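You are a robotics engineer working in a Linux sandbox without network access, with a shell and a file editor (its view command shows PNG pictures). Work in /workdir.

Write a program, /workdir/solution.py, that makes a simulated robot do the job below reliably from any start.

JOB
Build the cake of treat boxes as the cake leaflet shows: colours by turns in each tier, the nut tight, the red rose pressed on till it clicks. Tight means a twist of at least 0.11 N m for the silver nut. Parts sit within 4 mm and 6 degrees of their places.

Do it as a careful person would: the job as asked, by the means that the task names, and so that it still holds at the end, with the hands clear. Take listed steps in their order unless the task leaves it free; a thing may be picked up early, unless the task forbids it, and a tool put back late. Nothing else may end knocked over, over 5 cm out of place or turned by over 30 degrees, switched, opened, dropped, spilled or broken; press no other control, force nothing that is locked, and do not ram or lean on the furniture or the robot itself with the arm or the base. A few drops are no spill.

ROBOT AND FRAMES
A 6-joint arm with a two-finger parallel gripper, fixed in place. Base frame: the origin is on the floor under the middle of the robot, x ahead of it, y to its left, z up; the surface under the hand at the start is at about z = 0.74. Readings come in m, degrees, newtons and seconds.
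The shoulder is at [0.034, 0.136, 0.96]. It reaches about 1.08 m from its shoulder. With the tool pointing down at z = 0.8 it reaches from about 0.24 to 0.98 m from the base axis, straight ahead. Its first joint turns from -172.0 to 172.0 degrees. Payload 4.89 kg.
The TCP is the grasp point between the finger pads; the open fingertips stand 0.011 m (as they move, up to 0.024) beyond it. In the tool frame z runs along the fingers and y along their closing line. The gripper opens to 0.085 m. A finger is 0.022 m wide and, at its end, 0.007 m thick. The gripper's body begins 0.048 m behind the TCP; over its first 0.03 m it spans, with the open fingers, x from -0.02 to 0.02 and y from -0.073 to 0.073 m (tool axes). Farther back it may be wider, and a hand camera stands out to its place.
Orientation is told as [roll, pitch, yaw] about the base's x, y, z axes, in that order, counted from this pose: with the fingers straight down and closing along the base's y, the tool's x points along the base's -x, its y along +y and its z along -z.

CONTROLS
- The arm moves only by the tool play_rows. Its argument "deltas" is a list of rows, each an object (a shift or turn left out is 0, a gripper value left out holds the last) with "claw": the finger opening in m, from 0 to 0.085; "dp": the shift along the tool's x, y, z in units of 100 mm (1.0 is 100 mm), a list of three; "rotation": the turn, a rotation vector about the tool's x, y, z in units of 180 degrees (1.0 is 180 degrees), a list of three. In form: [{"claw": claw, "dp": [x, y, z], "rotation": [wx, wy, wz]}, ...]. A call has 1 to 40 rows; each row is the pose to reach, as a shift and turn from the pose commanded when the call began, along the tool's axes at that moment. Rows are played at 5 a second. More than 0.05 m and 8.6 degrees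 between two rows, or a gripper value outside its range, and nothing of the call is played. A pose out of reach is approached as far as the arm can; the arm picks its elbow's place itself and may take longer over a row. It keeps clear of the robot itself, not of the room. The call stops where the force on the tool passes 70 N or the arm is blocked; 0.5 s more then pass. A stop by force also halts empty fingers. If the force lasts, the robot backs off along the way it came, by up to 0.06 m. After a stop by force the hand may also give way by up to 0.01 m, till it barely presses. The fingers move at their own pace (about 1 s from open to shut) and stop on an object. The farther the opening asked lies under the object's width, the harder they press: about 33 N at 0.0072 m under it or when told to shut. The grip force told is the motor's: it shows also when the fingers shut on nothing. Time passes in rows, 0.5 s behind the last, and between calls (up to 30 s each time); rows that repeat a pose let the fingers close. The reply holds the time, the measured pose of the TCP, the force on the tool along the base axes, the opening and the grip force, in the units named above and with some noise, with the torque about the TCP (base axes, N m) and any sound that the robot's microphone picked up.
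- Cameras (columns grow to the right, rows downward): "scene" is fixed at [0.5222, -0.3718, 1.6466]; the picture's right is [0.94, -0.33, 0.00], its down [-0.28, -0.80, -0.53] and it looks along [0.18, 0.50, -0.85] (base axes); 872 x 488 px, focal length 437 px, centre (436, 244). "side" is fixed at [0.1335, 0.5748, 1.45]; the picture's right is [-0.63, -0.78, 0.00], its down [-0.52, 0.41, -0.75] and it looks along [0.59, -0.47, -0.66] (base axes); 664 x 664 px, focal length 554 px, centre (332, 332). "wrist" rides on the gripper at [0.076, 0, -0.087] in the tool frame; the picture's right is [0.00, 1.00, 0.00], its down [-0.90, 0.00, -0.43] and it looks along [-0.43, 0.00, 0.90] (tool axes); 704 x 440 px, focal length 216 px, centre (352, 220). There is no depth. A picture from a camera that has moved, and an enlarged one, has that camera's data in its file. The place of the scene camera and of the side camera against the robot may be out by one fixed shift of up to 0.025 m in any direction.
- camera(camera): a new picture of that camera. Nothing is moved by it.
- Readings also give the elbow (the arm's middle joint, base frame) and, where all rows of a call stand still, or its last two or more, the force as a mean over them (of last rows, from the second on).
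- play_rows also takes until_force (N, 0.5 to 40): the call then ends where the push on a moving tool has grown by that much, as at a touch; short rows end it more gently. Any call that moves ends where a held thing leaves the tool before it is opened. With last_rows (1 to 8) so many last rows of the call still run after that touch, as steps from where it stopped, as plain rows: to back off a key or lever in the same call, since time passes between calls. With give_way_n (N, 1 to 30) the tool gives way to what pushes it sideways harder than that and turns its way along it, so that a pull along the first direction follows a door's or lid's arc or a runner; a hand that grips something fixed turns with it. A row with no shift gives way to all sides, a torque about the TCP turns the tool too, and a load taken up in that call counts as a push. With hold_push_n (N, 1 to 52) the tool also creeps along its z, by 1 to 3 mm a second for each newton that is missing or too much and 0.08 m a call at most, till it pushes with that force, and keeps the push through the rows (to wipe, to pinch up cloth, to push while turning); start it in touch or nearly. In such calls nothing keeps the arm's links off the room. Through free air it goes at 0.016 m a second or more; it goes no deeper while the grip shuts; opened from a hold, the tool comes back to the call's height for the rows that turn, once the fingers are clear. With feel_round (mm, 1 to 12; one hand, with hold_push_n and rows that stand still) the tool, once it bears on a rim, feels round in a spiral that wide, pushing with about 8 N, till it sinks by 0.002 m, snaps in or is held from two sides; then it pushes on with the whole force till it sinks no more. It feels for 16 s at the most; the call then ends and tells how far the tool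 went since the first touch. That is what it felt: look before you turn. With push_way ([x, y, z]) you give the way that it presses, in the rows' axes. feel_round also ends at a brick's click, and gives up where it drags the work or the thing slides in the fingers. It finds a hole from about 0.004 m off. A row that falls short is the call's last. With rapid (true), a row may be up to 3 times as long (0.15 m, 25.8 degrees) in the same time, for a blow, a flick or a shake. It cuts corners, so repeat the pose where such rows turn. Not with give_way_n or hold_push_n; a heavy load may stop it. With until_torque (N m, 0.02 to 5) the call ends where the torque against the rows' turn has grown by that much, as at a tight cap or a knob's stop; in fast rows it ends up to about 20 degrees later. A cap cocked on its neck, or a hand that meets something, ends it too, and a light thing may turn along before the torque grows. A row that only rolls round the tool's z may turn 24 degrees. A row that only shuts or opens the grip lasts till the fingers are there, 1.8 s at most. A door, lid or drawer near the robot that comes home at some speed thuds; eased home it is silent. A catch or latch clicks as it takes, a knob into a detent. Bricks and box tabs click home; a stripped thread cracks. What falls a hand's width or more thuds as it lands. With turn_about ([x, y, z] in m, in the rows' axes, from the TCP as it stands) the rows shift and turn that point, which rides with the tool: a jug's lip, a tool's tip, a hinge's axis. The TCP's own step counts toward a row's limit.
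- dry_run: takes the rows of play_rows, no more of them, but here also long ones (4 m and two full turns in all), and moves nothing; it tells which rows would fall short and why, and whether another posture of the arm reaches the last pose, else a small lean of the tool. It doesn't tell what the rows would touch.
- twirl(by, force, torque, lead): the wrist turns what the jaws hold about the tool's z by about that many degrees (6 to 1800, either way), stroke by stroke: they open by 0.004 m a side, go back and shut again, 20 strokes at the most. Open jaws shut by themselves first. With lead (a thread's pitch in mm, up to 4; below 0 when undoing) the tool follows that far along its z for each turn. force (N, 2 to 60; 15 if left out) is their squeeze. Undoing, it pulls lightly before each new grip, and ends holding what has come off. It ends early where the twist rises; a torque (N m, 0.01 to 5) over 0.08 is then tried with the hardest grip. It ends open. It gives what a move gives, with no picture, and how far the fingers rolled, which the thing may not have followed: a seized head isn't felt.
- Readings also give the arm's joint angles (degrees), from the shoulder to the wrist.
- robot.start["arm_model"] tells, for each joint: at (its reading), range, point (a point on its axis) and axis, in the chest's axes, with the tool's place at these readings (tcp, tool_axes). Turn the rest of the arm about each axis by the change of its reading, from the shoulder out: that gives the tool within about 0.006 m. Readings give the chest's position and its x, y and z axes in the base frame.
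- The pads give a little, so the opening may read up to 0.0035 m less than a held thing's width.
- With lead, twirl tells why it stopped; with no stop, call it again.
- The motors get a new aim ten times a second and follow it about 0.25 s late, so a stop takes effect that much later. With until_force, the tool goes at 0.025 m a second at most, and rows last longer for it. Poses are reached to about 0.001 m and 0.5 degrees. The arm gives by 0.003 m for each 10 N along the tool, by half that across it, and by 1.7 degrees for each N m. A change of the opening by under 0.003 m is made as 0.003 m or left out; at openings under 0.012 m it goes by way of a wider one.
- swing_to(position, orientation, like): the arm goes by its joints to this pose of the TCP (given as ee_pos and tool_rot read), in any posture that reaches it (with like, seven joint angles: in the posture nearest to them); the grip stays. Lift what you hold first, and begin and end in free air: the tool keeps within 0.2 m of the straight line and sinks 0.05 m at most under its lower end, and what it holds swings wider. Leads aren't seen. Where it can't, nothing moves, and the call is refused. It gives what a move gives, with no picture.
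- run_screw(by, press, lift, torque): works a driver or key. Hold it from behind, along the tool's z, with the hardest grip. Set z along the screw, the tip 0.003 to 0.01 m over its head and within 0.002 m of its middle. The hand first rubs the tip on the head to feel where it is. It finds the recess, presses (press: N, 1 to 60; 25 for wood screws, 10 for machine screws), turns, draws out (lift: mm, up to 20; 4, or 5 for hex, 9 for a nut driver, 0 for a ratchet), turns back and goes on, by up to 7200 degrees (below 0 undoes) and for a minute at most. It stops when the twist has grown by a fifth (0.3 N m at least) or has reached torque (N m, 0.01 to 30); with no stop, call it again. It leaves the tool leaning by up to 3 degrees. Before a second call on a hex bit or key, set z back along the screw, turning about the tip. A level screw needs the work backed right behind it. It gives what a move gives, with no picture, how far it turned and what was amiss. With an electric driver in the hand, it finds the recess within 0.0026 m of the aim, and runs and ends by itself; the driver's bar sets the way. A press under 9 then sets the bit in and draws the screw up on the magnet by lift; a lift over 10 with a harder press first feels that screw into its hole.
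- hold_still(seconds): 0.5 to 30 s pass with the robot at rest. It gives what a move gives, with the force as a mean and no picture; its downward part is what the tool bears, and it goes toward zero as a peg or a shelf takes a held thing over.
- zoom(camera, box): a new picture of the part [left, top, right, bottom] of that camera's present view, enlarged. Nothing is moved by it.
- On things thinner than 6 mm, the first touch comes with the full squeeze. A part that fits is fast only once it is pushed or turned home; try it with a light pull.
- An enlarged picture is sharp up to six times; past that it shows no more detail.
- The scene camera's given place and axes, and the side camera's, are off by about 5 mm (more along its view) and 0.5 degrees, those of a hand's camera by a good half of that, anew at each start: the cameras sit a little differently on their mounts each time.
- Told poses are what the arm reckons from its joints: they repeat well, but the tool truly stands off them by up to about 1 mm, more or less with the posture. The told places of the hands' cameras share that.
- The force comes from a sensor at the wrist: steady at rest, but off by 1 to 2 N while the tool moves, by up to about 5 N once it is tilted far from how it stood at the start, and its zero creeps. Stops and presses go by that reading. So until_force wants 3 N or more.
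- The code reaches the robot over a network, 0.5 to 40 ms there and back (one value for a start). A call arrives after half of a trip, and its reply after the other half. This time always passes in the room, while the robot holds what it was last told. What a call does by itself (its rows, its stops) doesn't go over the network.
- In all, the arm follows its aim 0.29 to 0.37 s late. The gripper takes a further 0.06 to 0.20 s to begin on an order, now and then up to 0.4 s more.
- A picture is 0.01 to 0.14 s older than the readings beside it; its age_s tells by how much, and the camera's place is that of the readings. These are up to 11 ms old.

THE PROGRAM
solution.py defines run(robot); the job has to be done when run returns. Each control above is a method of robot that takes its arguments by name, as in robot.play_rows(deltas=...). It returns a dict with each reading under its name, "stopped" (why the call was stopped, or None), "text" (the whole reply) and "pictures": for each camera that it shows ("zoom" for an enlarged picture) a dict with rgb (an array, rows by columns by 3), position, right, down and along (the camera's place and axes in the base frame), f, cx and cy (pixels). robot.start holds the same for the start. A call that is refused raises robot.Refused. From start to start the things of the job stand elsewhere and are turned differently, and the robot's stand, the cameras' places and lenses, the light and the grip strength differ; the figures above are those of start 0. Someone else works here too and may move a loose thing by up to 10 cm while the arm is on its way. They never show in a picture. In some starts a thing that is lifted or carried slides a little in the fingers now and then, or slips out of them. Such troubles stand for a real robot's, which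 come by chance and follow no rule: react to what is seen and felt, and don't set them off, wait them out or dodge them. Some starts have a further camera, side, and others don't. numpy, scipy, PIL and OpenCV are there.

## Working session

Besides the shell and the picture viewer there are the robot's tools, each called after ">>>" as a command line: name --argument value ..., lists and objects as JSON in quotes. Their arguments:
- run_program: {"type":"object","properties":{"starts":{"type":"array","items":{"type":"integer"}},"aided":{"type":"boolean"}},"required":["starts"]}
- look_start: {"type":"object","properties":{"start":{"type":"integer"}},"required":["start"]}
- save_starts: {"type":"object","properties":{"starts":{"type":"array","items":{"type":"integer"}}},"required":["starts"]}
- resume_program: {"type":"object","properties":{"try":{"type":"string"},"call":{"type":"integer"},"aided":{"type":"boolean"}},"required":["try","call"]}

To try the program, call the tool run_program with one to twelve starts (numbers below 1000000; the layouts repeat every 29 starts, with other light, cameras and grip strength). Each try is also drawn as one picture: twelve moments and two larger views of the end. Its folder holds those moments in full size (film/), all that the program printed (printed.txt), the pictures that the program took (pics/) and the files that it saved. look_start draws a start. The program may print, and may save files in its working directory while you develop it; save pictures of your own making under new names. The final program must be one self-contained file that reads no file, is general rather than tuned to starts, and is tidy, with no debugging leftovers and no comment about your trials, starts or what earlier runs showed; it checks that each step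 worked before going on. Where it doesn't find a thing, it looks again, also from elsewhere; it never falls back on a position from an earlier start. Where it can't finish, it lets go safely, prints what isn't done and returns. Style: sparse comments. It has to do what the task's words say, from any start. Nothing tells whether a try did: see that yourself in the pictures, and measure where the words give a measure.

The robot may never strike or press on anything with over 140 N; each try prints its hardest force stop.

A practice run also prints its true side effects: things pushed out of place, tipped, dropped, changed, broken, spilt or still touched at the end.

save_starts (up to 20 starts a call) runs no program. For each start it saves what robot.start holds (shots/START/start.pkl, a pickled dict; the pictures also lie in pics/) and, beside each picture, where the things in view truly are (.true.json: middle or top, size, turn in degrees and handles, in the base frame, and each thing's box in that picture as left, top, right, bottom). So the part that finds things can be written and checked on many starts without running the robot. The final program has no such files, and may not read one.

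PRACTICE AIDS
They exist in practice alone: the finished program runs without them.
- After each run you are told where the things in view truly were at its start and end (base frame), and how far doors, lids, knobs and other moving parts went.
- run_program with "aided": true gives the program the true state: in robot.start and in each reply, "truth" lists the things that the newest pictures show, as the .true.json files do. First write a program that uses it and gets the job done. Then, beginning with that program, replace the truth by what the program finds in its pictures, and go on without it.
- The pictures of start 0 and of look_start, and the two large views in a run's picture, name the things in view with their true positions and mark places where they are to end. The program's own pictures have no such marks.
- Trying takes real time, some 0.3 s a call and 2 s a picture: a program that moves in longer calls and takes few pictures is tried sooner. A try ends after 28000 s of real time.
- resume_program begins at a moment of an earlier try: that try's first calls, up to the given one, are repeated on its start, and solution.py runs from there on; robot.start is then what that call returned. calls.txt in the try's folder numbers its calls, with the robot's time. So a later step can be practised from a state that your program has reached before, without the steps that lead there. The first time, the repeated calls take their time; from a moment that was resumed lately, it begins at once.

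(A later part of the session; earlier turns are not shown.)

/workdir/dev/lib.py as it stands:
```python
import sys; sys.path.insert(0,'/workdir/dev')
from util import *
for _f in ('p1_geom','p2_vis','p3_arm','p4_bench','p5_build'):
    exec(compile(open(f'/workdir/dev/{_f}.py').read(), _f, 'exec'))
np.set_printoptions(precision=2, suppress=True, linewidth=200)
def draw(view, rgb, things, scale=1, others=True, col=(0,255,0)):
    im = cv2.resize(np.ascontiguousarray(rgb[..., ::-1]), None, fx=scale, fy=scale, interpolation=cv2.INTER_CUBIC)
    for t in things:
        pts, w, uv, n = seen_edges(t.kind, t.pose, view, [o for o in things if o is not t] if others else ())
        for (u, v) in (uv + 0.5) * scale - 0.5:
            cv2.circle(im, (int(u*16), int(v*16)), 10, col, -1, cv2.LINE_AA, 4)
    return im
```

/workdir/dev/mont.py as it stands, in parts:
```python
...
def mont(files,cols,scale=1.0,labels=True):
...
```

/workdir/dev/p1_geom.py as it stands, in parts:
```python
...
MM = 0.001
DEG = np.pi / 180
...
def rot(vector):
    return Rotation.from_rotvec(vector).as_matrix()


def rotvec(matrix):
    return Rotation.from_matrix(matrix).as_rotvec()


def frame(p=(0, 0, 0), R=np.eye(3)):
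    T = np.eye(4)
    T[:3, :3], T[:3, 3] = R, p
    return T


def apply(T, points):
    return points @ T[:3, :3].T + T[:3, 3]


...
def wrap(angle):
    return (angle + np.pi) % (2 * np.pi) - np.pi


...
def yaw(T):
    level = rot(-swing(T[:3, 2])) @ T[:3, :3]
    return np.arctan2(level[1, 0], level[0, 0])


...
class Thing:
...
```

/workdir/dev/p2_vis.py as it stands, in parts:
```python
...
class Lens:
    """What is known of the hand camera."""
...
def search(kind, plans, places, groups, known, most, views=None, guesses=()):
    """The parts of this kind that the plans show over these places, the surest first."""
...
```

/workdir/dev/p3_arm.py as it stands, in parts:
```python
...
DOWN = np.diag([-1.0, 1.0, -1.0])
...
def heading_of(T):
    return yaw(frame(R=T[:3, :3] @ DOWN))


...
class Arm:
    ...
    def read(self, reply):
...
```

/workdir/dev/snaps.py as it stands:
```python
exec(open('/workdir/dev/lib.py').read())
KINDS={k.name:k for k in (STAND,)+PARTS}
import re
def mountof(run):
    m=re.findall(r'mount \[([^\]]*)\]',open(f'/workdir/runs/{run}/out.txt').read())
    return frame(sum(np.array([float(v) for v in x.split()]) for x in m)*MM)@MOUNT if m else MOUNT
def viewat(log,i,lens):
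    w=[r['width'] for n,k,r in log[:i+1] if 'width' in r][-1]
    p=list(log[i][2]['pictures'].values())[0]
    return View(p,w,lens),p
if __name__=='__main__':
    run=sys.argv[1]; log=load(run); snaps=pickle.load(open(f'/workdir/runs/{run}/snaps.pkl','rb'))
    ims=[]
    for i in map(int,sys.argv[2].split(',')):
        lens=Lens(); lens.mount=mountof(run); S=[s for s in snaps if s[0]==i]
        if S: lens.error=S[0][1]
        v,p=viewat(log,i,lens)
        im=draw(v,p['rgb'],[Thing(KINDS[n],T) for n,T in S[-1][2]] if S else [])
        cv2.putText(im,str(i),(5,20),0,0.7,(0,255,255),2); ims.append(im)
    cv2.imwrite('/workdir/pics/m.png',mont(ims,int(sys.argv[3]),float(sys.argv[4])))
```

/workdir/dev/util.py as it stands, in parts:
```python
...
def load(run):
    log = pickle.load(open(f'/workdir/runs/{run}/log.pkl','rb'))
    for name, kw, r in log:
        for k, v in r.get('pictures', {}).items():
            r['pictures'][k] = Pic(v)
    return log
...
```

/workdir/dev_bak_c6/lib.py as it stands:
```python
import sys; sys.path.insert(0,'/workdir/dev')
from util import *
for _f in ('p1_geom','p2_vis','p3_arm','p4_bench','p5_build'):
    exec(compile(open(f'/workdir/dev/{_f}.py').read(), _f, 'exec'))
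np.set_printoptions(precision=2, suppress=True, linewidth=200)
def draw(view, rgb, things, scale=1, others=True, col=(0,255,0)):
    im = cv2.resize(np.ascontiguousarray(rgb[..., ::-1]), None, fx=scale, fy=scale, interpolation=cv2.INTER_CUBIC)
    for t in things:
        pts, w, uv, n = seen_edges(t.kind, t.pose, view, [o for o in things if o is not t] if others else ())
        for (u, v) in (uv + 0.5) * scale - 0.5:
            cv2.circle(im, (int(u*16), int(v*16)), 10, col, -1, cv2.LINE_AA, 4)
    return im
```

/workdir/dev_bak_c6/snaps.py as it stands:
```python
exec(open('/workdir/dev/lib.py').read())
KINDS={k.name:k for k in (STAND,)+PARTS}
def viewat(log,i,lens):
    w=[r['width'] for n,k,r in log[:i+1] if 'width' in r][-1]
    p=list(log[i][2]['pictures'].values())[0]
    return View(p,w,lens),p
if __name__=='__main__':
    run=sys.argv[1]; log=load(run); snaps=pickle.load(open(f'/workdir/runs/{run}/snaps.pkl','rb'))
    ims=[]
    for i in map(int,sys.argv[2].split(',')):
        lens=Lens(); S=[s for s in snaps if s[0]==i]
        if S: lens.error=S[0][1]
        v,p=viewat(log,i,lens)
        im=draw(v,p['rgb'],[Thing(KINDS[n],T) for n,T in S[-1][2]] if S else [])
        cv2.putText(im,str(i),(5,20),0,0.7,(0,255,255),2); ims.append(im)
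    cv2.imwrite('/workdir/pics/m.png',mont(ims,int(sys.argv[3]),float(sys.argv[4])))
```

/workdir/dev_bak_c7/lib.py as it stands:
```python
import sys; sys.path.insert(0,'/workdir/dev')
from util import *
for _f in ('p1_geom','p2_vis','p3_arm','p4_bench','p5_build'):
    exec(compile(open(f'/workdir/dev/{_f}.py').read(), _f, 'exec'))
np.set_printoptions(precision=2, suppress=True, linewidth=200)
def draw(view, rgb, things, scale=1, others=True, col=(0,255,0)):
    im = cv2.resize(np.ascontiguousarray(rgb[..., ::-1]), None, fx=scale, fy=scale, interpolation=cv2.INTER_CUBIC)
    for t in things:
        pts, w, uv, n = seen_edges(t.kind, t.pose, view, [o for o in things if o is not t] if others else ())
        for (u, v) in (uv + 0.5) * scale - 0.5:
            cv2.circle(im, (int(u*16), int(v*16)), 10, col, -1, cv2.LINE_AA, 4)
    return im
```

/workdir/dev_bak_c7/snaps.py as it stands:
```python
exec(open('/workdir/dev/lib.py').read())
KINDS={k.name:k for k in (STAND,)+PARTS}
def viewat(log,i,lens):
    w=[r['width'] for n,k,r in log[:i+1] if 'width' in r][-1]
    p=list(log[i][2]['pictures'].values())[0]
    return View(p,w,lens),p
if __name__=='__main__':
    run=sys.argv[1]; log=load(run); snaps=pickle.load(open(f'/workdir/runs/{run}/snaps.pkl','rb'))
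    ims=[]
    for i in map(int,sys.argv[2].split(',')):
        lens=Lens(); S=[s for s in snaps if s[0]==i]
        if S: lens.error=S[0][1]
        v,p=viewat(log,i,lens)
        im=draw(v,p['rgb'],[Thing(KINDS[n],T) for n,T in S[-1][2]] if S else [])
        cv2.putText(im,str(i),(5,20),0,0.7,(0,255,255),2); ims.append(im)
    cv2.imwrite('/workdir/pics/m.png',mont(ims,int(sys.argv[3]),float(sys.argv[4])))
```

View /workdir/pics/m.png

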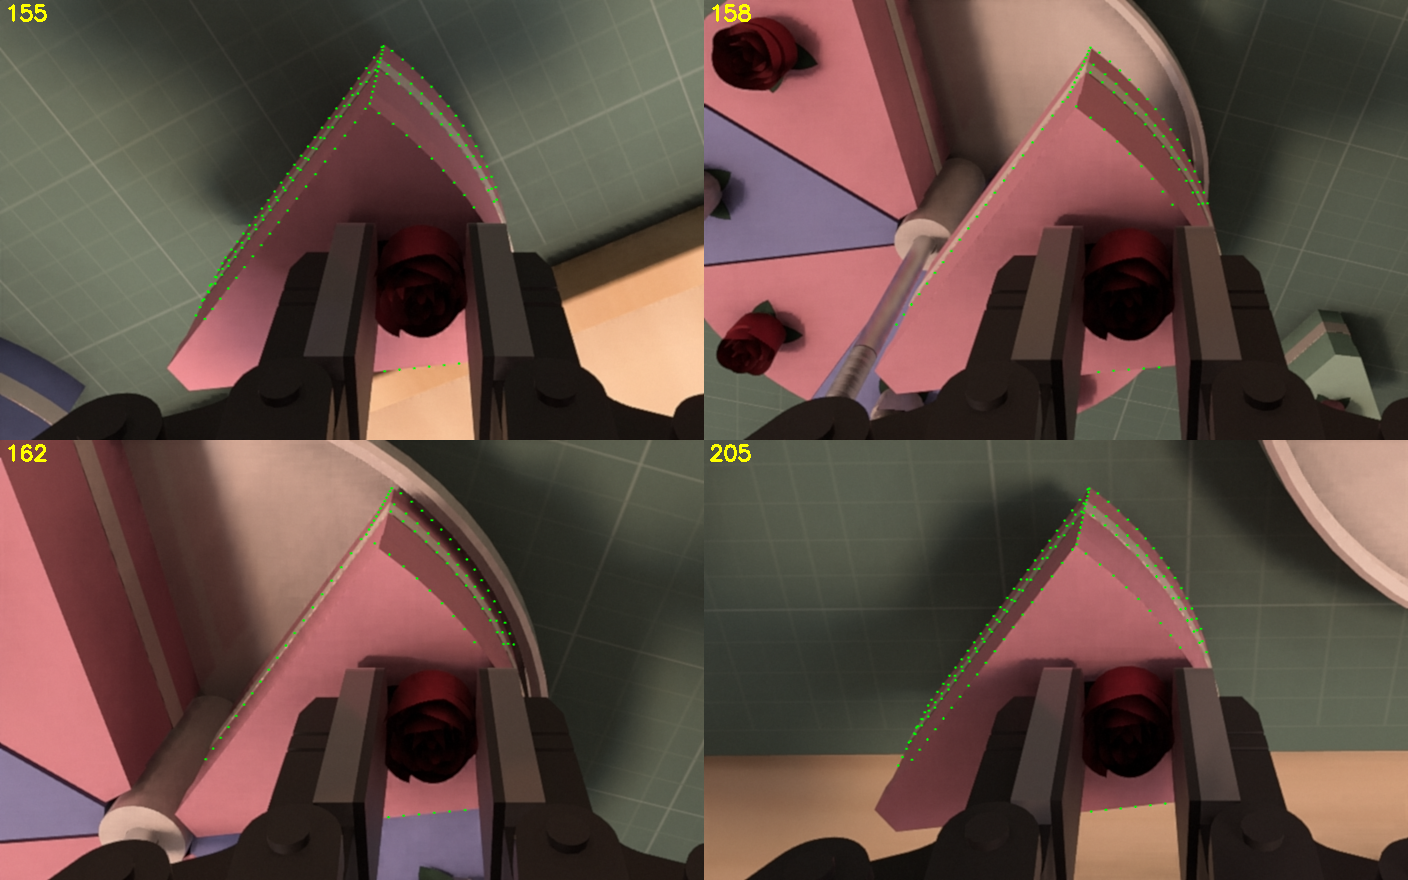

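```bash
cd /workdir && export OMP_NUM_THREADS=1 OPENBLAS_NUM_THREADS=1 && cat dev/hook.py && cat > dev/t_insp.py <<'EOF'
exec(open('/workdir/dev/snaps.py').read().split("if __name__")[0])
def camof(p): return frame(p['position'],rot(rotvec(np.array([p['right'],p['down'],p['along']]).T)))
seqs=[]
for f in sorted(glob.glob('/workdir/runs/0[2-9]*_start*/snaps.pkl')):
    run=f.split('/')[-2]
    if int(run[:3])<22: continue
    try: log=load(run); snaps=pickle.load(open(f,'rb')); txt=open(f'/workdir/runs/{run}/out.txt').read()
    except Exception as e: continue
    mount=mountof(run); cur=None
    for m in re.finditer(r'\[(\d+) \d+s\] (gripped|inspect|down)(.*)',txt):
        i=int(m.group(1))
        if m.group(2)=='gripped': cur=dict(run=run,items=[],downs=[]); seqs.append(cur)
        elif cur is None: pass
        elif m.group(2)=='down': cur['downs'].append(float(m.group(3).split()[0]))
        else:
            S=[s for s in snaps if s[0]==i][0]; p=list(log[i][2]['pictures'].values())[0]
            n,T=S[2][0]; cur['kind']=n; cur['error']=S[1]; cur['mount']=mount
            cur['items'].append((i,inv(camof(p)@inv(mount))@T,float(m.group(3).split()[-1])))
seqs=[s for s in seqs if s['items']]
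pickle.dump(seqs,open('/workdir/dev/seqs.pkl','wb')); print(len(seqs))
EOF
python3 dev/t_insp.py; cat > dev/t_insp2.py <<'EOF'
exec(open('/workdir/dev/snaps.py').read().split("if __name__")[0])
seqs=pickle.load(open('/workdir/dev/seqs.pkl','rb'))
by=collections.defaultdict(list)
for s in seqs:
    kind=KINDS[s['kind']]
    if not kind.orbit or len(s['items'])<2 or not s['downs']: continue
    H0,H1=s['items'][0][1],s['items'][1][1]
    turn=int(round(wrap(heading_of(inv(H0))-np.pi)/DEG/20))*20
    r=rotvec(H1[:3,:3]@H0[:3,:3].T)/DEG
    g=(kind.ledge+8*MM)*Z
    by[turn].append([*r,*((apply(H1,g)-apply(H0,g))/MM),s['downs'][0],len(s['downs']),np.arcsin(H0[1,2])/DEG,apply(H0,g)[1]/MM])
    if abs(r[0])>1 or s['downs'][0]>1.8: print(s['run'],s['items'][1][0],s['kind'],turn,r,(apply(H1,g)-apply(H0,g))/MM,s['downs'],[x[2] for x in s['items']])
for t in sorted(by):
    a=np.array(by[t]); print(t,len(a),'p90',np.percentile(np.abs(a),90,axis=0),'retries',(a[:,7]>1).sum())
EOF
python3 dev/t_insp2.py
```

```text
import pickle as _pickle, time as _time, traceback as _tb
np.set_printoptions(precision=2, suppress=True, linewidth=200)
Thing.__repr__ = lambda t: "<%s %s yaw %.0f tilt %.0f s %.2f>" % (t.kind.name, (t.pose[:3, 3] / MM).round(1), yaw(t.pose) / DEG, tilt(t.pose) / DEG, t.score)
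_snaps = []
_spy = None
def note(*a):
    print("[%d %.0fs]" % (len(_spy._log) - 1, _spy._clock), *a)
def snap(view, things):
    _snaps.append((_spy._last_pic, view.lens.error.copy(), [(t.kind.name, t.pose.copy()) for t in things]))
Arm.force = property(lambda s: np.array([r for n, k, r in _spy._log if "contact_force" in r][-1]["contact_force"]))
class _Spy:
    def __init__(s, robot):
        s._r = robot; s.start = robot.start; s.Refused = robot.Refused; s._log = [("start", {}, s._pack(robot.start))]; s._clock = 0; s._last_pic = 0
    def _pack(s, r):
        r = dict(r)
        if "pictures" in r:
            r["pictures"] = {k: {a: (cv2.imencode(".png", b)[1] if a == "rgb" else b) for a, b in v.items()} for k, v in r["pictures"].items() if k in ("wrist", "zoom")}
        return r
    def __getattr__(s, name):
        fn = getattr(s._r, name)
        def call(**kw):
            r = fn(**kw); s._log.append((name, kw, s._pack(r))); s._clock = r.get("clock", s._clock)
            if r.get("pictures"): s._last_pic = len(s._log) - 1
            if r.get("stopped") and "as much as was asked" not in r["stopped"]: note("STOPPED", name, r["stopped"], r.get("ee_pos"), r.get("width"))
            if r.get("heard"): note("SOUND", r["heard"])
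            return r
        return call
_run = run
def run(robot):
    global _spy
    import sys; sys.stdout = open("out.txt", "w", buffering=1)
    _spy = _Spy(robot); t = _time.process_time()
    try:
        _run(_spy)
    except BaseException:
        print(_tb.format_exc())
    finally:
        note("end, cpu %.0f" % (_time.process_time() - t))
        _pickle.dump(_spy._log, open("log.pkl", "wb")); _pickle.dump(_snaps, open("snaps.pkl", "wb"))
727
022_start70 105 large blue box 60 [-0.02 -0.02  0.02] [-0.07 -0.02  0.19] [4.0, 0.7] [0.98, 0.98, 0.96, 0.97, 1.0]
022_start88 236 small cream box 0 [-0.03  0.    0.  ] [-0.01  0.04 -0.  ] [3.1, 0.7] [0.96, 0.91, 0.89, 0.92, 0.93]
022_start88 277 small cream box 0 [ 0.04 -0.02  0.05] [-0.03  0.03  0.03] [5.5, 1.0] [0.87, 0.97, 0.92, 0.97, 0.96]
022_start89 157 large pink box 60 [-1.83 -1.92  0.27] [ 1.47 -1.45 -0.57] [8.7, 3.1, 10.1] [0.83, 0.88, 0.95, 0.86, 0.89, 0.91, 0.93, 0.91]
029_start74 175 large blue box -40 [-0.04 -0.04 -0.12] [-0.01 -0.02 -0.01] [2.0, 1.5] [1.01, 0.99, 0.98, 0.98, 0.97]
036_start26 105 large blue box 60 [-1.64  8.07  3.94] [ 1.    0.07 -1.05] [7.7, 7.7, 7.8] [1.01, 0.89, 0.92, 0.92, 0.92, 0.92, 0.92, 0.92]
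041_start124 105 large blue box 60 [ 0.1   2.32 -5.39] [-0.11  0.02 -0.32] [2.8, 1.1] [0.98, 0.89, 0.94, 0.97, 0.98]
041_start137 53 large pink box 0 [-0.09 -0.1  -0.  ] [-0.2   0.05  0.32] [6.3, 5.3, 5.0] [0.99, 0.93, 0.87, 0.93, 0.95, 0.92, 0.96, 0.99]
041_start137 104 large pink box 0 [-0.09 -0.05 -0.01] [-0.14  0.06  0.23] [7.1, 6.6, 6.8] [0.98, 0.94, 0.9, 0.95, 0.88, 0.94, 0.89, 0.99]
041_start137 159 large pink box 0 [ 0.   -0.16  0.02] [-0.14  0.09  0.2 ] [6.2, 6.6, 6.6] [0.97, 0.94, 0.9, 0.92, 0.89, 0.92, 0.87, 0.97]
041_start137 210 large pink box 0 [ 0.   -0.09  0.06] [-0.13  0.13  0.16] [6.6, 6.6, 6.5] [0.98, 0.91, 0.89, 0.92, 0.89, 0.93, 0.92, 0.99]
041_start137 261 large pink box 0 [-0.02 -0.06  0.01] [-0.15  0.08  0.23] [6.6, 6.6, 6.4] [0.99, 0.92, 0.9, 0.92, 0.91, 0.94, 0.91, 0.99]
041_start137 312 large pink box 0 [-0.06 -0.07  0.02] [-0.18  0.05  0.32] [6.5, 6.2, 6.9] [0.99, 0.91, 0.88, 0.92, 0.93, 0.93, 0.88, 0.99]
041_start137 363 large pink box 0 [-0.02  1.78  0.72] [-0.15  0.03  0.04] [6.5, 6.6, 6.4] [0.99, 0.85, 0.88, 0.93, 0.88, 0.93, 0.88, 0.99]
041_start137 414 large pink box 0 [-0.   -0.07  0.  ] [-0.17  0.08  0.26] [6.6, 7.1, 6.4] [0.99, 0.91, 0.86, 0.92, 0.9, 0.93, 0.92, 0.95]
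041_start191 53 large pink box 0 [ 0.03 -0.03  0.  ] [-0.16  0.01  0.27] [5.6, 0.9] [1.0, 0.89, 0.85, 0.91, 0.89]
041_start193 139 large blue box 60 [-2.07  5.49  2.26] [ 0.67  0.07 -0.41] [5.1, 0.7] [0.99, 0.91, 0.95, 0.99, 0.98]
042_start137 158 large pink box 60 [-2.35 -1.98 -0.13] [ 1.87 -1.9  -0.82] [2.6, 9.1, 8.6] [0.96, 0.88, 0.89, 0.87, 0.94, 0.89, 0.95, 0.91]
042_start137 207 large pink box 60 [-2.35 -1.96 -0.12] [ 1.82 -1.92 -0.86] [2.8, 7.9, 9.1] [0.94, 0.87, 0.9, 0.88, 0.93, 0.93, 0.97, 0.92]
042_start137 256 large pink box 60 [-2.46 -2.05 -0.18] [ 1.91 -2.   -0.87] [2.6, 9.7, 9.2] [0.93, 0.87, 0.91, 0.92, 0.9, 0.88, 0.94, 0.93]
042_start137 305 large pink box 60 [-2.26 -1.99 -0.05] [ 1.82 -1.9  -0.81] [2.5, 7.7, 9.5] [0.93, 0.87, 0.86, 0.89, 0.94, 0.92, 0.93, 0.91]
042_start137 354 large pink box 60 [-2.41 -2.01 -0.1 ] [ 1.81 -1.91 -0.81] [2.5, 2.1, 1.8] [0.93, 0.88, 0.91, 0.92, 0.96, 0.96, 0.97]
042_start144 105 large blue box 60 [-1.72  8.91  3.49] [-0.34 -0.04  2.8 ] [0.9] [0.99, 0.96, 1.0]
042_start177 307 small cream box -20 [ 0.04 -0.04  0.04] [ 0.04 -0.06 -0.07] [1.9, 0.5] [0.94, 0.91, 0.94, 0.9, 0.95]
042_start178 157 large pink box 60 [-2.11  0.63 -5.05] [ 1.59 -1.66 -1.14] [8.3, 8.3, 1.5] [0.94, 0.88, 0.9, 0.92, 0.95, 0.91, 0.96]
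-40 8 p90 [0.64 0.35 0.62 0.19 0.34 0.16 1.86 1.3  0.66 0.8 ] retries 1
-20 32 p90 [0.23 0.83 1.92 0.27 0.1  0.29 1.39 1.   0.48 0.66] retries 1
0 254 p90 [0.15 0.1  0.13 0.18 0.09 0.27 1.1  1.   0.51 0.51] retries 11
20 33 p90 [0.18 0.89 1.49 0.18 0.07 0.3  1.   1.   0.53 0.36] retries 0
40 32 p90 [0.23 0.13 1.79 0.2  0.1  0.24 1.19 1.   0.51 0.51] retries 0
60 187 p90 [0.12 1.7  1.8  0.31 0.07 0.44 1.2  1.   0.48 0.36] retries 11
```

```bash
cd /workdir && export OMP_NUM_THREADS=1 OPENBLAS_NUM_THREADS=1 && cat > dev/multi.py <<'EOF'
exec(open('/workdir/dev/snaps.py').read().split("if __name__")[0])
ims=[]
for a in sys.argv[3:]:
    run,idx=a.split(':'); log=load(run); snaps=pickle.load(open(f'/workdir/runs/{run}/snaps.pkl','rb'))
    for i in map(int,idx.split(',')):
        lens=Lens(); lens.mount=mountof(run); S=[s for s in snaps if s[0]==i]
        if S: lens.error=S[0][1]
        v,p=viewat(log,i,lens)
        im=draw(v,p['rgb'],[Thing(KINDS[n],T) for n,T in S[-1][2]] if S else [])
        cv2.putText(im,run+' '+str(i),(5,20),0,0.7,(0,255,255),2); ims.append(im)
cv2.imwrite('/workdir/pics/m.png',mont(ims,int(sys.argv[1]),float(sys.argv[2])))
EOF
python3 - <<'EOF'
import pickle
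for s in pickle.load(open('/workdir/dev/seqs.pkl','rb')):
    if (s['run'],s['items'][min(1,len(s['items'])-1)][0]) in (('036_start26',105),('041_start124',105),('041_start193',139),('042_start144',105)): print(s['run'],[x[0] for x in s['items']])
EOF
python3 dev/multi.py 2 0.9 036_start26:103,105 041_start124:103,105 042_start144:103,105
```

```text
036_start26 [103, 105, 108, 110, 113, 115, 118, 121]
041_start124 [103, 105, 109, 111, 115]
041_start193 [137, 139, 143, 145, 149]
042_start144 [103, 105, 109]
```

View /workdir/pics/m.png

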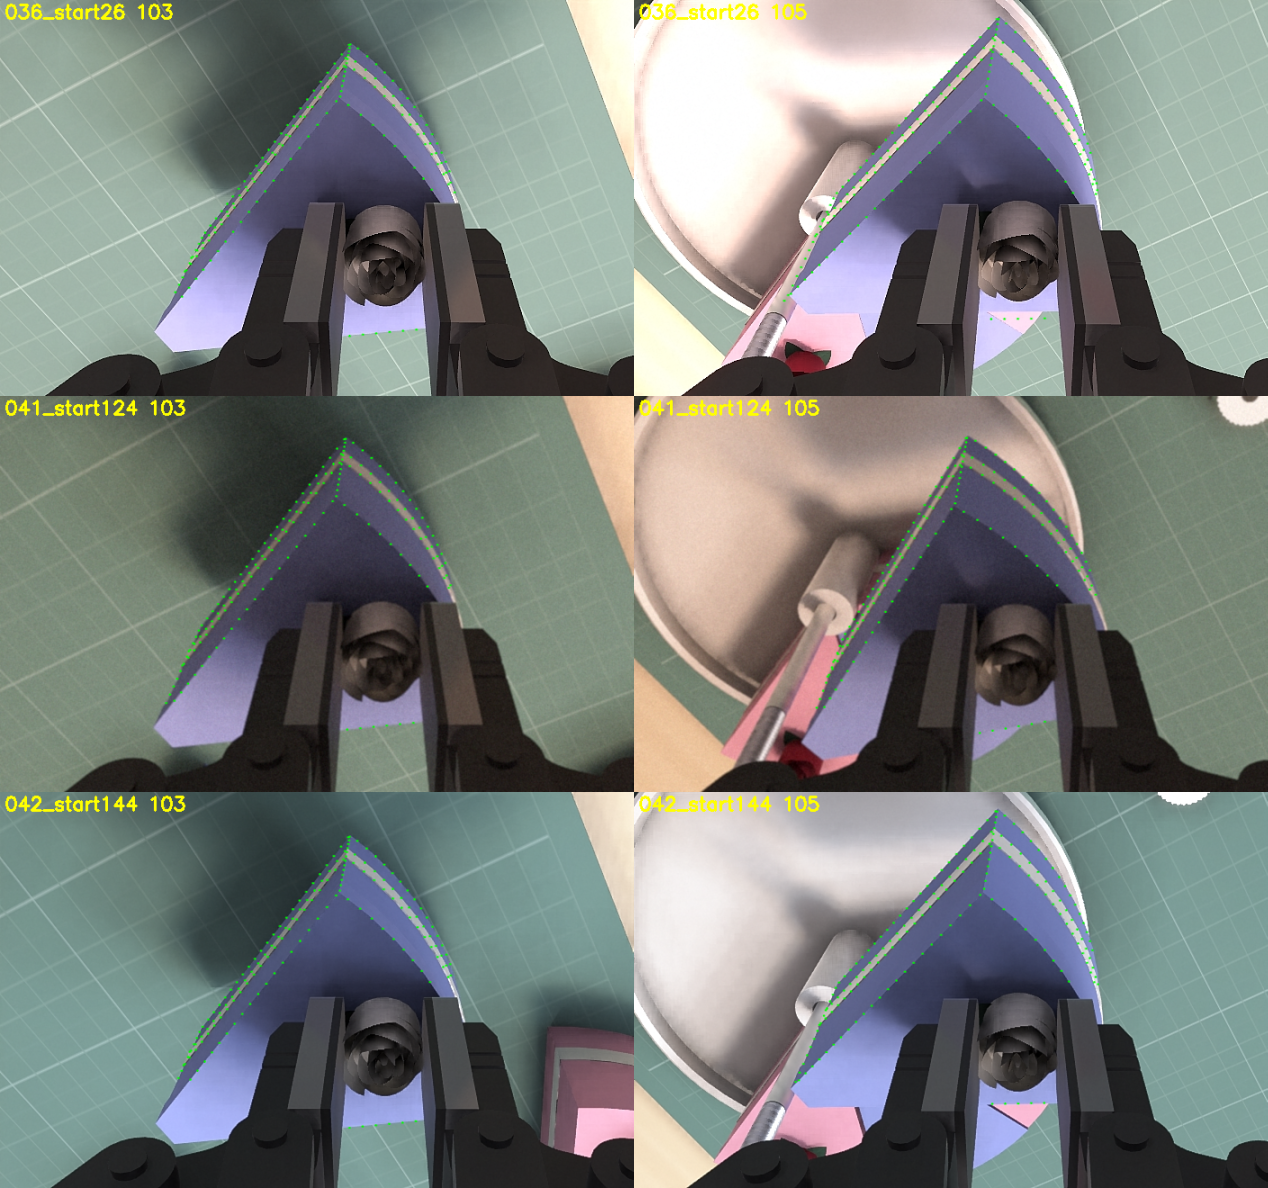

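```bash
cd /workdir && export OMP_NUM_THREADS=1 OPENBLAS_NUM_THREADS=1 && cat > dev/t_insp3.py <<'EOF'
exec(open('/workdir/dev/snaps.py').read().split("if __name__")[0])
seqs=pickle.load(open('/workdir/dev/seqs.pkl','rb'))
by=collections.defaultdict(list); S={}; byrun=collections.defaultdict(list)
for s in seqs:
    kind=KINDS[s['kind']]
    if len(s['items'])<2: continue
    if s['run'] not in S: S[s['run']]=pickle.load(open(f"/workdir/runs/{s['run']}/snaps.pkl",'rb'))
    H0,H1=s['items'][0][1],s['items'][1][1]
    T=[x for x in S[s['run']] if x[0]==s['items'][1][0]][0][2][0][1]
    turn=int(round(wrap(heading_of(inv(H0))-np.pi)/DEG/20))*20
    if kind.orbit:
        r=rotvec(H1[:3,:3]@H0[:3,:3].T)/DEG
        if not s['downs']: continue
        key=(kind.name[:5],int(round(yaw(T)/DEG/15))*15%360)
    else:
        r=np.cross(H0[:3,2],H1[:3,2])/DEG; key=(kind.name,0)
    by[key].append((turn,norm(r),s['run'][-3:].strip('rt'),r))
    if norm(r)>1.2: byrun[s['run']].append((key,turn,r.round(1).tolist()))
for k in sorted(by):
    print(k,len(by[k]),dict(collections.Counter(x[0] for x in by[k])) if k[0] in('large','small') else '','moved:',[(x[2],x[0],round(float(x[1]),1)) for x in by[k] if x[1]>1.2])
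print(len(S),'runs')
for r in byrun: print(r,byrun[r])
EOF
python3 dev/t_insp3.py | cut -c1-420
```

```text
('column', 0) 41  moved: [('71', 0, 2.6)]
('large', 0) 38 {20: 29, -40: 7, 40: 2} moved: [('69', 20, 2.5), ('71', 20, 3.9), ('124', 40, 3.2), ('137', 20, 3.1), ('141', 20, 2.2)]
('large', 45) 46 {0: 46} moved: [('137', 0, 1.9), ('193', 0, 4.1), ('177', 0, 8.2)]
('large', 75) 1 {60: 1} moved: [('71', 60, 8.0)]
('large', 90) 37 {60: 37} moved: [('20', 60, 3.7)]
('large', 135) 38 {60: 38} moved: [('20', 60, 3.1), ('193', 60, 4.1), ('178', 60, 2.6)]
('large', 180) 39 {60: 32, -20: 6, 0: 1} moved: [('74', -20, 3.1), ('26', 60, 9.1), ('124', 60, 5.9), ('141', 60, 2.3), ('144', 60, 9.7)]
('large', 225) 37 {60: 36, -20: 1} moved: [('69', 60, 3.1), ('71', 60, 2.8), ('74', 60, 4.6), ('49', 60, 3.7), ('141', 60, 3.1), ('177', 60, 4.5)]
('large', 240) 1 {60: 1} moved: [('20', 60, 10.1)]
('large', 270) 38 {0: 15, 40: 17, 60: 6} moved: [('193', 60, 6.3), ('141', 0, 4.8), ('177', 40, 2.7)]
('large', 315) 43 {60: 36, 0: 7} moved: [('71', 60, 4.2), ('88', 60, 3.6), ('89', 60, 2.7), ('87', 0, 2.8), ('124', 60, 3.3), ('191', 0, 4.5), ('137', 60, 3.1), ('137', 60, 3.1), ('137', 60, 3.2), ('137', 60, 3.0), ('137', 60, 3.1), ('141', 60, 2.6), ('178', 60, 5.5)]
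('red rose', 0) 44  moved: [('71', 20, 1.6)]
('silver nut', 0) 42  moved: []
('small', 30) 38 {0: 34, 20: 2, 40: 2} moved: []
('small', 90) 38 {40: 4, 0: 33, -20: 1} moved: [('71', 0, 4.3)]
('small', 150) 38 {0: 29, 20: 1, -20: 4, 40: 4} moved: [('71', 0, 5.8), ('71', 0, 5.9), ('74', 0, 6.5), ('191', 40, 4.1)]
('small', 210) 38 {0: 37, 20: 1} moved: [('69', 0, 5.1), ('20', 0, 4.0), ('49', 0, 5.2)]
('small', 270) 38 {0: 36, -20: 1, 40: 1} moved: [('89', 0, 4.2), ('191', 40, 3.7), ('177', 0, 4.0)]
('small', 330) 38 {-20: 19, 0: 16, 40: 2, -40: 1} moved: [('69', 0, 1.2), ('88', -20, 3.7), ('71', -20, 2.7), ('20', -20, 3.1), ('124', -20, 3.6), ('141', -40, 1.8)]
('small plate', 0) 38  moved: []
39 runs
022_start69 [(('large', 225), 60, [-0.1, 1.7, -2.5]), (('large', 0), 20, [-0.2, 1.2, -2.1]), (('small', 210), 0, [0.0, 0.7, 5.1]), (('small', 330), 0, [0.4, 1.2, 0.1])]
022_start71 [(('column', 0), 0, [0.1, 2.6, 0.2]), (('large', 75), 60, [-0.1, 0.3, 8.0]), (('large', 225), 60, [-0.0, 1.4, -2.4]), (('large', 315), 60, [-0.1, 2.0, -3.7]), (('large', 0), 20, [0.2, 2.7, -2.9]), (('small', 90), 0, [0.1, 0.6, 4.2]), (('small', 150), 0, [-0.2, 0.8, 5.7]), (('red rose', 0), 20, [-0.3, 1.5, -0.3])]
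022_start88 [(('large', 315), 60, [-0.0, 0.8, 3.5]), (('small', 330), -20, [-0.2, 3.1, 1.9])]
022_start89 [(('large', 315), 60, [-1.8, -1.9, 0.3]), (('small', 270), 0, [-0.0, 0.6, 4.1])]
029_start71 [(('small', 150), 0, [-0.1, 0.7, 5.9]), (('small', 330), -20, [-0.1, 0.9, 2.6])]
029_start74 [(('large', 180), -20, [0.2, 2.6, 1.6]), (('large', 225), 60, [-0.2, 1.8, 4.2]), (('small', 150), 0, [0.3, 1.8, -6.2])]
029_start87 [(('large', 315), 0, [-0.2, 2.4, -1.5])]
036_start20 [(('large', 90), 60, [-0.1, 1.8, -3.2]), (('large', 135), 60, [-0.1, 1.5, -2.7]), (('large', 240), 60, [-0.0, 2.8, -9.7]), (('small', 210), 0, [0.3, 0.4, -4.0]), (('small', 330), -20, [-0.3, 1.1, 2.8])]
036_start26 [(('large', 180), 60, [-1.6, 8.1, 3.9])]
036_start49 [(('large', 225), 60, [-0.5, 0.5, 3.6]), (('small', 210), 0, [-0.1, 1.2, 5.1])]
041_start124 [(('large', 180), 60, [0.1, 2.3, -5.4]), (('large', 315), 60, [0.1, 1.5, -3.0]), (('large', 0), 40, [-0.7, 2.4, 2.0]), (('small', 330), -20, [0.1, -0.1, 3.6])]
041_start137 [(('large', 45), 0, [-0.0, 1.8, 0.7])]
041_start191 [(('large', 315), 0, [0.1, 2.1, 4.0]), (('small', 150), 40, [-0.3, -0.3, 4.1]), (('small', 270), 40, [-0.1, -0.1, 3.7])]
041_start193 [(('large', 45), 0, [-0.1, 2.2, -3.5]), (('large', 135), 60, [-0.2, 2.0, -3.5]), (('large', 270), 60, [-2.1, 5.5, 2.3])]
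042_start137 [(('large', 315), 60, [-2.3, -2.0, -0.1]), (('large', 315), 60, [-2.3, -2.0, -0.1]), (('large', 315), 60, [-2.5, -2.0, -0.2]), (('large', 315), 60, [-2.3, -2.0, -0.0]), (('large', 315), 60, [-2.4, -2.0, -0.1]), (('large', 0), 20, [-0.2, 2.5, -1.8])]
042_start141 [(('large', 180), 60, [-0.3, 1.7, -1.6]), (('large', 225), 60, [-0.2, 2.2, -2.1]), (('large', 270), 0, [-0.1, 2.0, 4.3]), (('large', 315), 60, [-0.0, 2.1, -1.6]), (('large', 0), 20, [0.0, 1.1, -2.0]), (('small', 330), -40, [0.6, 0.2, -1.7])]
042_start144 [(('large', 180), 60, [-1.7, 8.9, 3.5])]
042_start177 [(('large', 45), 0, [0.1, 3.6, 7.3]), (('large', 225), 60, [-0.1, 1.6, 4.2]), (('large', 270), 40, [-0.2, 1.4, 2.2]), (('small', 270), 0, [-0.1, 0.7, 3.9])]
042_start178 [(('large', 135), 60, [-0.3, 2.0, -1.6]), (('large', 315), 60, [-2.1, 0.6, -5.0])]
```

```bash
cd /workdir && export OMP_NUM_THREADS=1 OPENBLAS_NUM_THREADS=1 && cat > dev/t_path.py <<'EOF'
exec(open('/workdir/dev/snaps.py').read().split("if __name__")[0])
def told(r): return frame(r['ee_pos'],Rotation.from_euler('xyz',r['tool_rot'],degrees=True).as_matrix()@DOWN)
seqs=pickle.load(open('/workdir/dev/seqs.pkl','rb'))
for a in sys.argv[1:]:
    run,i=a.split(':'); i=int(i)
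    s=[s for s in seqs if s['run']==run and len(s['items'])>1 and s['items'][1][0]==i][0]
    log=load(run); txt=open(f'/workdir/runs/{run}/out.txt').read()
    st=np.array([float(v) for v in re.search(r'survey \[([^\]]*)\]',txt).group(1).split()])*MM
    kind=KINDS[s['kind']]; H=s['items'][0][1]
    print(run,st/MM)
    for j in range(s['items'][0][0]+1,i):
        prev=told([r for n,k,r in log[:j] if 'ee_pos' in r][-1])
        print(' call',j,log[j][2]['clock'],log[j][2]['contact_force'],log[j][2]['joint angles'])
        for d in log[j][1]['deltas']:
            T=prev@frame(np.array(d['dp'])/10,rot(np.array(d['rotation'])*np.pi))
            P=apply(T@H,kind.surface)-st
            near=P[norm(P[:,:2],axis=1).argmin()]
            print('   tcp',(T[:3,3]-st)/MM,'head %.0f'%(heading_of(T)/DEG),'box low %.0f'%(P[:,2].min()/MM),'rod gap %.1f'%(norm(near[:2])/MM-3))
EOF
python3 dev/t_path.py 042_start144:105 036_start26:105 041_start193:139
```

```text
042_start144 [746.2  -18.   749.72]
 call 104 216.4 [0.3, -0.1, -0.4] [-14.2, 22.7, 0.0, 98.1, 120.9, 90.2, -74.4]
   tcp [-148.54  159.63  112.23] head 63 box low 45 rod gap 179.9
   tcp [-148.57  159.67  137.69] head 63 box low 70 rod gap 179.9
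   tcp [-148.57  159.67  137.69] head 63 box low 70 rod gap 179.9
   tcp [-113.5   161.48  138.59] head 63 box low 71 rod gap 165.9
   tcp [-78.42 163.29 139.48] head 63 box low 72 rod gap 152.4
   tcp [-43.35 165.1  140.38] head 63 box low 73 rod gap 139.5
   tcp [ -8.27 166.91 141.27] head 63 box low 74 rod gap 133.1
   tcp [ 26.81 168.72 142.17] head 63 box low 75 rod gap 135.6
   tcp [ 61.88 170.53 143.07] head 62 box low 75 rod gap 146.4
   tcp [ 78.49 140.22 144.15] head 62 box low 77 rod gap 127.1
   tcp [ 95.1  109.91 145.23] head 62 box low 78 rod gap 114.9
   tcp [111.71  79.61 146.31] head 62 box low 79 rod gap 112.1
   tcp [128.33  49.3  147.39] head 62 box low 80 rod gap 117.6
   tcp [144.94  19.   148.48] head 62 box low 81 rod gap 128.6
   tcp [124.94  -8.69 149.76] head 62 box low 82 rod gap 107.7
   tcp [104.94 -36.37 151.04] head 61 box low 83 rod gap 91.0
   tcp [ 84.94 -64.05 152.32] head 61 box low 85 rod gap 80.0
   tcp [ 64.94 -91.73 153.6 ] head 61 box low 86 rod gap 79.9
   tcp [ 28.18 -90.93 155.24] head 61 box low 88 rod gap 60.3
   tcp [ -8.57 -90.13 156.88] head 61 box low 89 rod gap 58.8
   tcp [-45.33 -89.33 158.53] head 60 box low 91 rod gap 71.6
   tcp [-53.91 -59.72 159.32] head 60 box low 92 rod gap 47.4
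   tcp [-62.49 -30.11 160.12] head 60 box low 93 rod gap 23.3
   tcp [-71.06  -0.5  160.92] head 60 box low 93 rod gap 10.0
   tcp [-71.06  -0.5  160.92] head 60 box low 93 rod gap 10.0
   tcp [-71.06  -0.5  160.92] head 60 box low 93 rod gap 10.0
   tcp [-71.06  -0.5  160.92] head 60 box low 93 rod gap 10.0
036_start26 [696.66  80.63 749.43]
 call 104 220.2 [-0.9, -0.1, 0.3] [-5.4, 17.5, 0.0, 105.7, 123.1, 90.1, -65.6]
   tcp [-149.47  161.24  112.27] head 63 box low 46 rod gap 181.6
   tcp [-149.49  161.22  137.47] head 63 box low 71 rod gap 181.6
   tcp [-149.49  161.22  137.47] head 63 box low 71 rod gap 181.6
   tcp [-114.29  162.97  138.34] head 63 box low 72 rod gap 167.4
   tcp [-79.1  164.71 139.21] head 63 box low 72 rod gap 153.8
   tcp [-43.91 166.46 140.08] head 63 box low 73 rod gap 140.7
   tcp [ -8.71 168.21 140.95] head 63 box low 74 rod gap 134.1
   tcp [ 26.48 169.96 141.81] head 63 box low 75 rod gap 136.3
   tcp [ 61.67 171.71 142.68] head 63 box low 76 rod gap 146.9
   tcp [ 78.25 141.26 143.68] head 62 box low 77 rod gap 127.3
   tcp [ 94.82 110.82 144.67] head 62 box low 78 rod gap 114.7
   tcp [111.4   80.38 145.66] head 62 box low 79 rod gap 111.7
   tcp [127.97  49.93 146.66] head 62 box low 80 rod gap 117.0
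   tcp [144.55  19.49 147.65] head 62 box low 81 rod gap 127.9
   tcp [124.39  -8.17 148.88] head 62 box low 82 rod gap 106.8
   tcp [104.23 -35.83 150.11] head 62 box low 83 rod gap 90.0
   tcp [ 84.08 -63.5  151.35] head 61 box low 85 rod gap 78.8
   tcp [ 63.92 -91.16 152.58] head 61 box low 86 rod gap 78.8
   tcp [ 27.13 -90.2  154.25] head 61 box low 88 rod gap 59.5
   tcp [ -9.66 -89.23 155.93] head 61 box low 89 rod gap 58.8
   tcp [-46.44 -88.27 157.61] head 61 box low 91 rod gap 71.4
   tcp [-54.77 -58.6  158.48] head 60 box low 92 rod gap 47.1
   tcp [-63.1  -28.94 159.36] head 60 box low 93 rod gap 22.9
   tcp [-71.43   0.73 160.23] head 60 box low 94 rod gap 10.8
   tcp [-71.43   0.73 160.23] head 60 box low 94 rod gap 10.8
   tcp [-71.43   0.73 160.23] head 60 box low 94 rod gap 10.8
   tcp [-71.43   0.73 160.23] head 60 box low 94 rod gap 10.8
041_start193 [646.46 129.87 748.98]
 call 138 282.4 [-0.1, -0.4, -0.8] [-7.4, 19.5, 0.0, 102.6, 121.9, 90.2, -157.5]
   tcp [-44.94 252.52 112.11] head 70 box low 45 rod gap 222.0
   tcp [-44.91 252.52 137.7 ] head 70 box low 70 rod gap 222.0
   tcp [-44.91 252.52 137.7 ] head 70 box low 70 rod gap 222.0
   tcp [-16.   239.7  138.57] head 74 box low 71 rod gap 204.7
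   tcp [ 12.92 226.87 139.44] head 77 box low 72 rod gap 191.6
   tcp [ 41.83 214.05 140.32] head 80 box low 73 rod gap 183.7
   tcp [ 59.79 193.39 141.19] head 83 box low 74 rod gap 170.2
   tcp [ 77.76 172.73 142.07] head 86 box low 75 rod gap 160.6
   tcp [ 95.72 152.07 142.95] head 89 box low 76 rod gap 155.7
   tcp [104.48 118.25 144.28] head 94 box low 77 rod gap 138.5
   tcp [113.25  84.42 145.62] head 99 box low 78 rod gap 123.7
   tcp [106.14  56.05 146.97] head 103 box low 80 rod gap 101.0
   tcp [ 99.03  27.69 148.32] head 108 box low 81 rod gap 79.1
   tcp [ 99.32   9.03 149.66] head 113 box low 82 rod gap 70.0
   tcp [ 99.61  -9.62 151.01] head 117 box low 84 rod gap 66.4
   tcp [ 94.45 -27.25 152.36] head 122 box low 85 rod gap 63.7
   tcp [ 89.28 -44.89 153.71] head 127 box low 86 rod gap 67.6
   tcp [ 78.09 -59.46 155.07] head 132 box low 88 rod gap 69.9
   tcp [ 66.9  -74.03 156.42] head 136 box low 89 rod gap 69.9
   tcp [ 51.21 -83.58 157.78] head 141 box low 91 rod gap 59.7
   tcp [ 35.51 -93.13 159.15] head 146 box low 92 rod gap 48.2
   tcp [ 17.54 -82.21 159.84] head 148 box low 93 rod gap 26.5
   tcp [ -0.44 -71.28 160.54] head 150 box low 93 rod gap 10.5
   tcp [ -0.44 -71.28 160.54] head 150 box low 93 rod gap 10.5
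   tcp [ -0.44 -71.28 160.54] head 150 box low 93 rod gap 10.5
   tcp [ -0.44 -71.28 160.54] head 150 box low 93 rod gap 10.5
```

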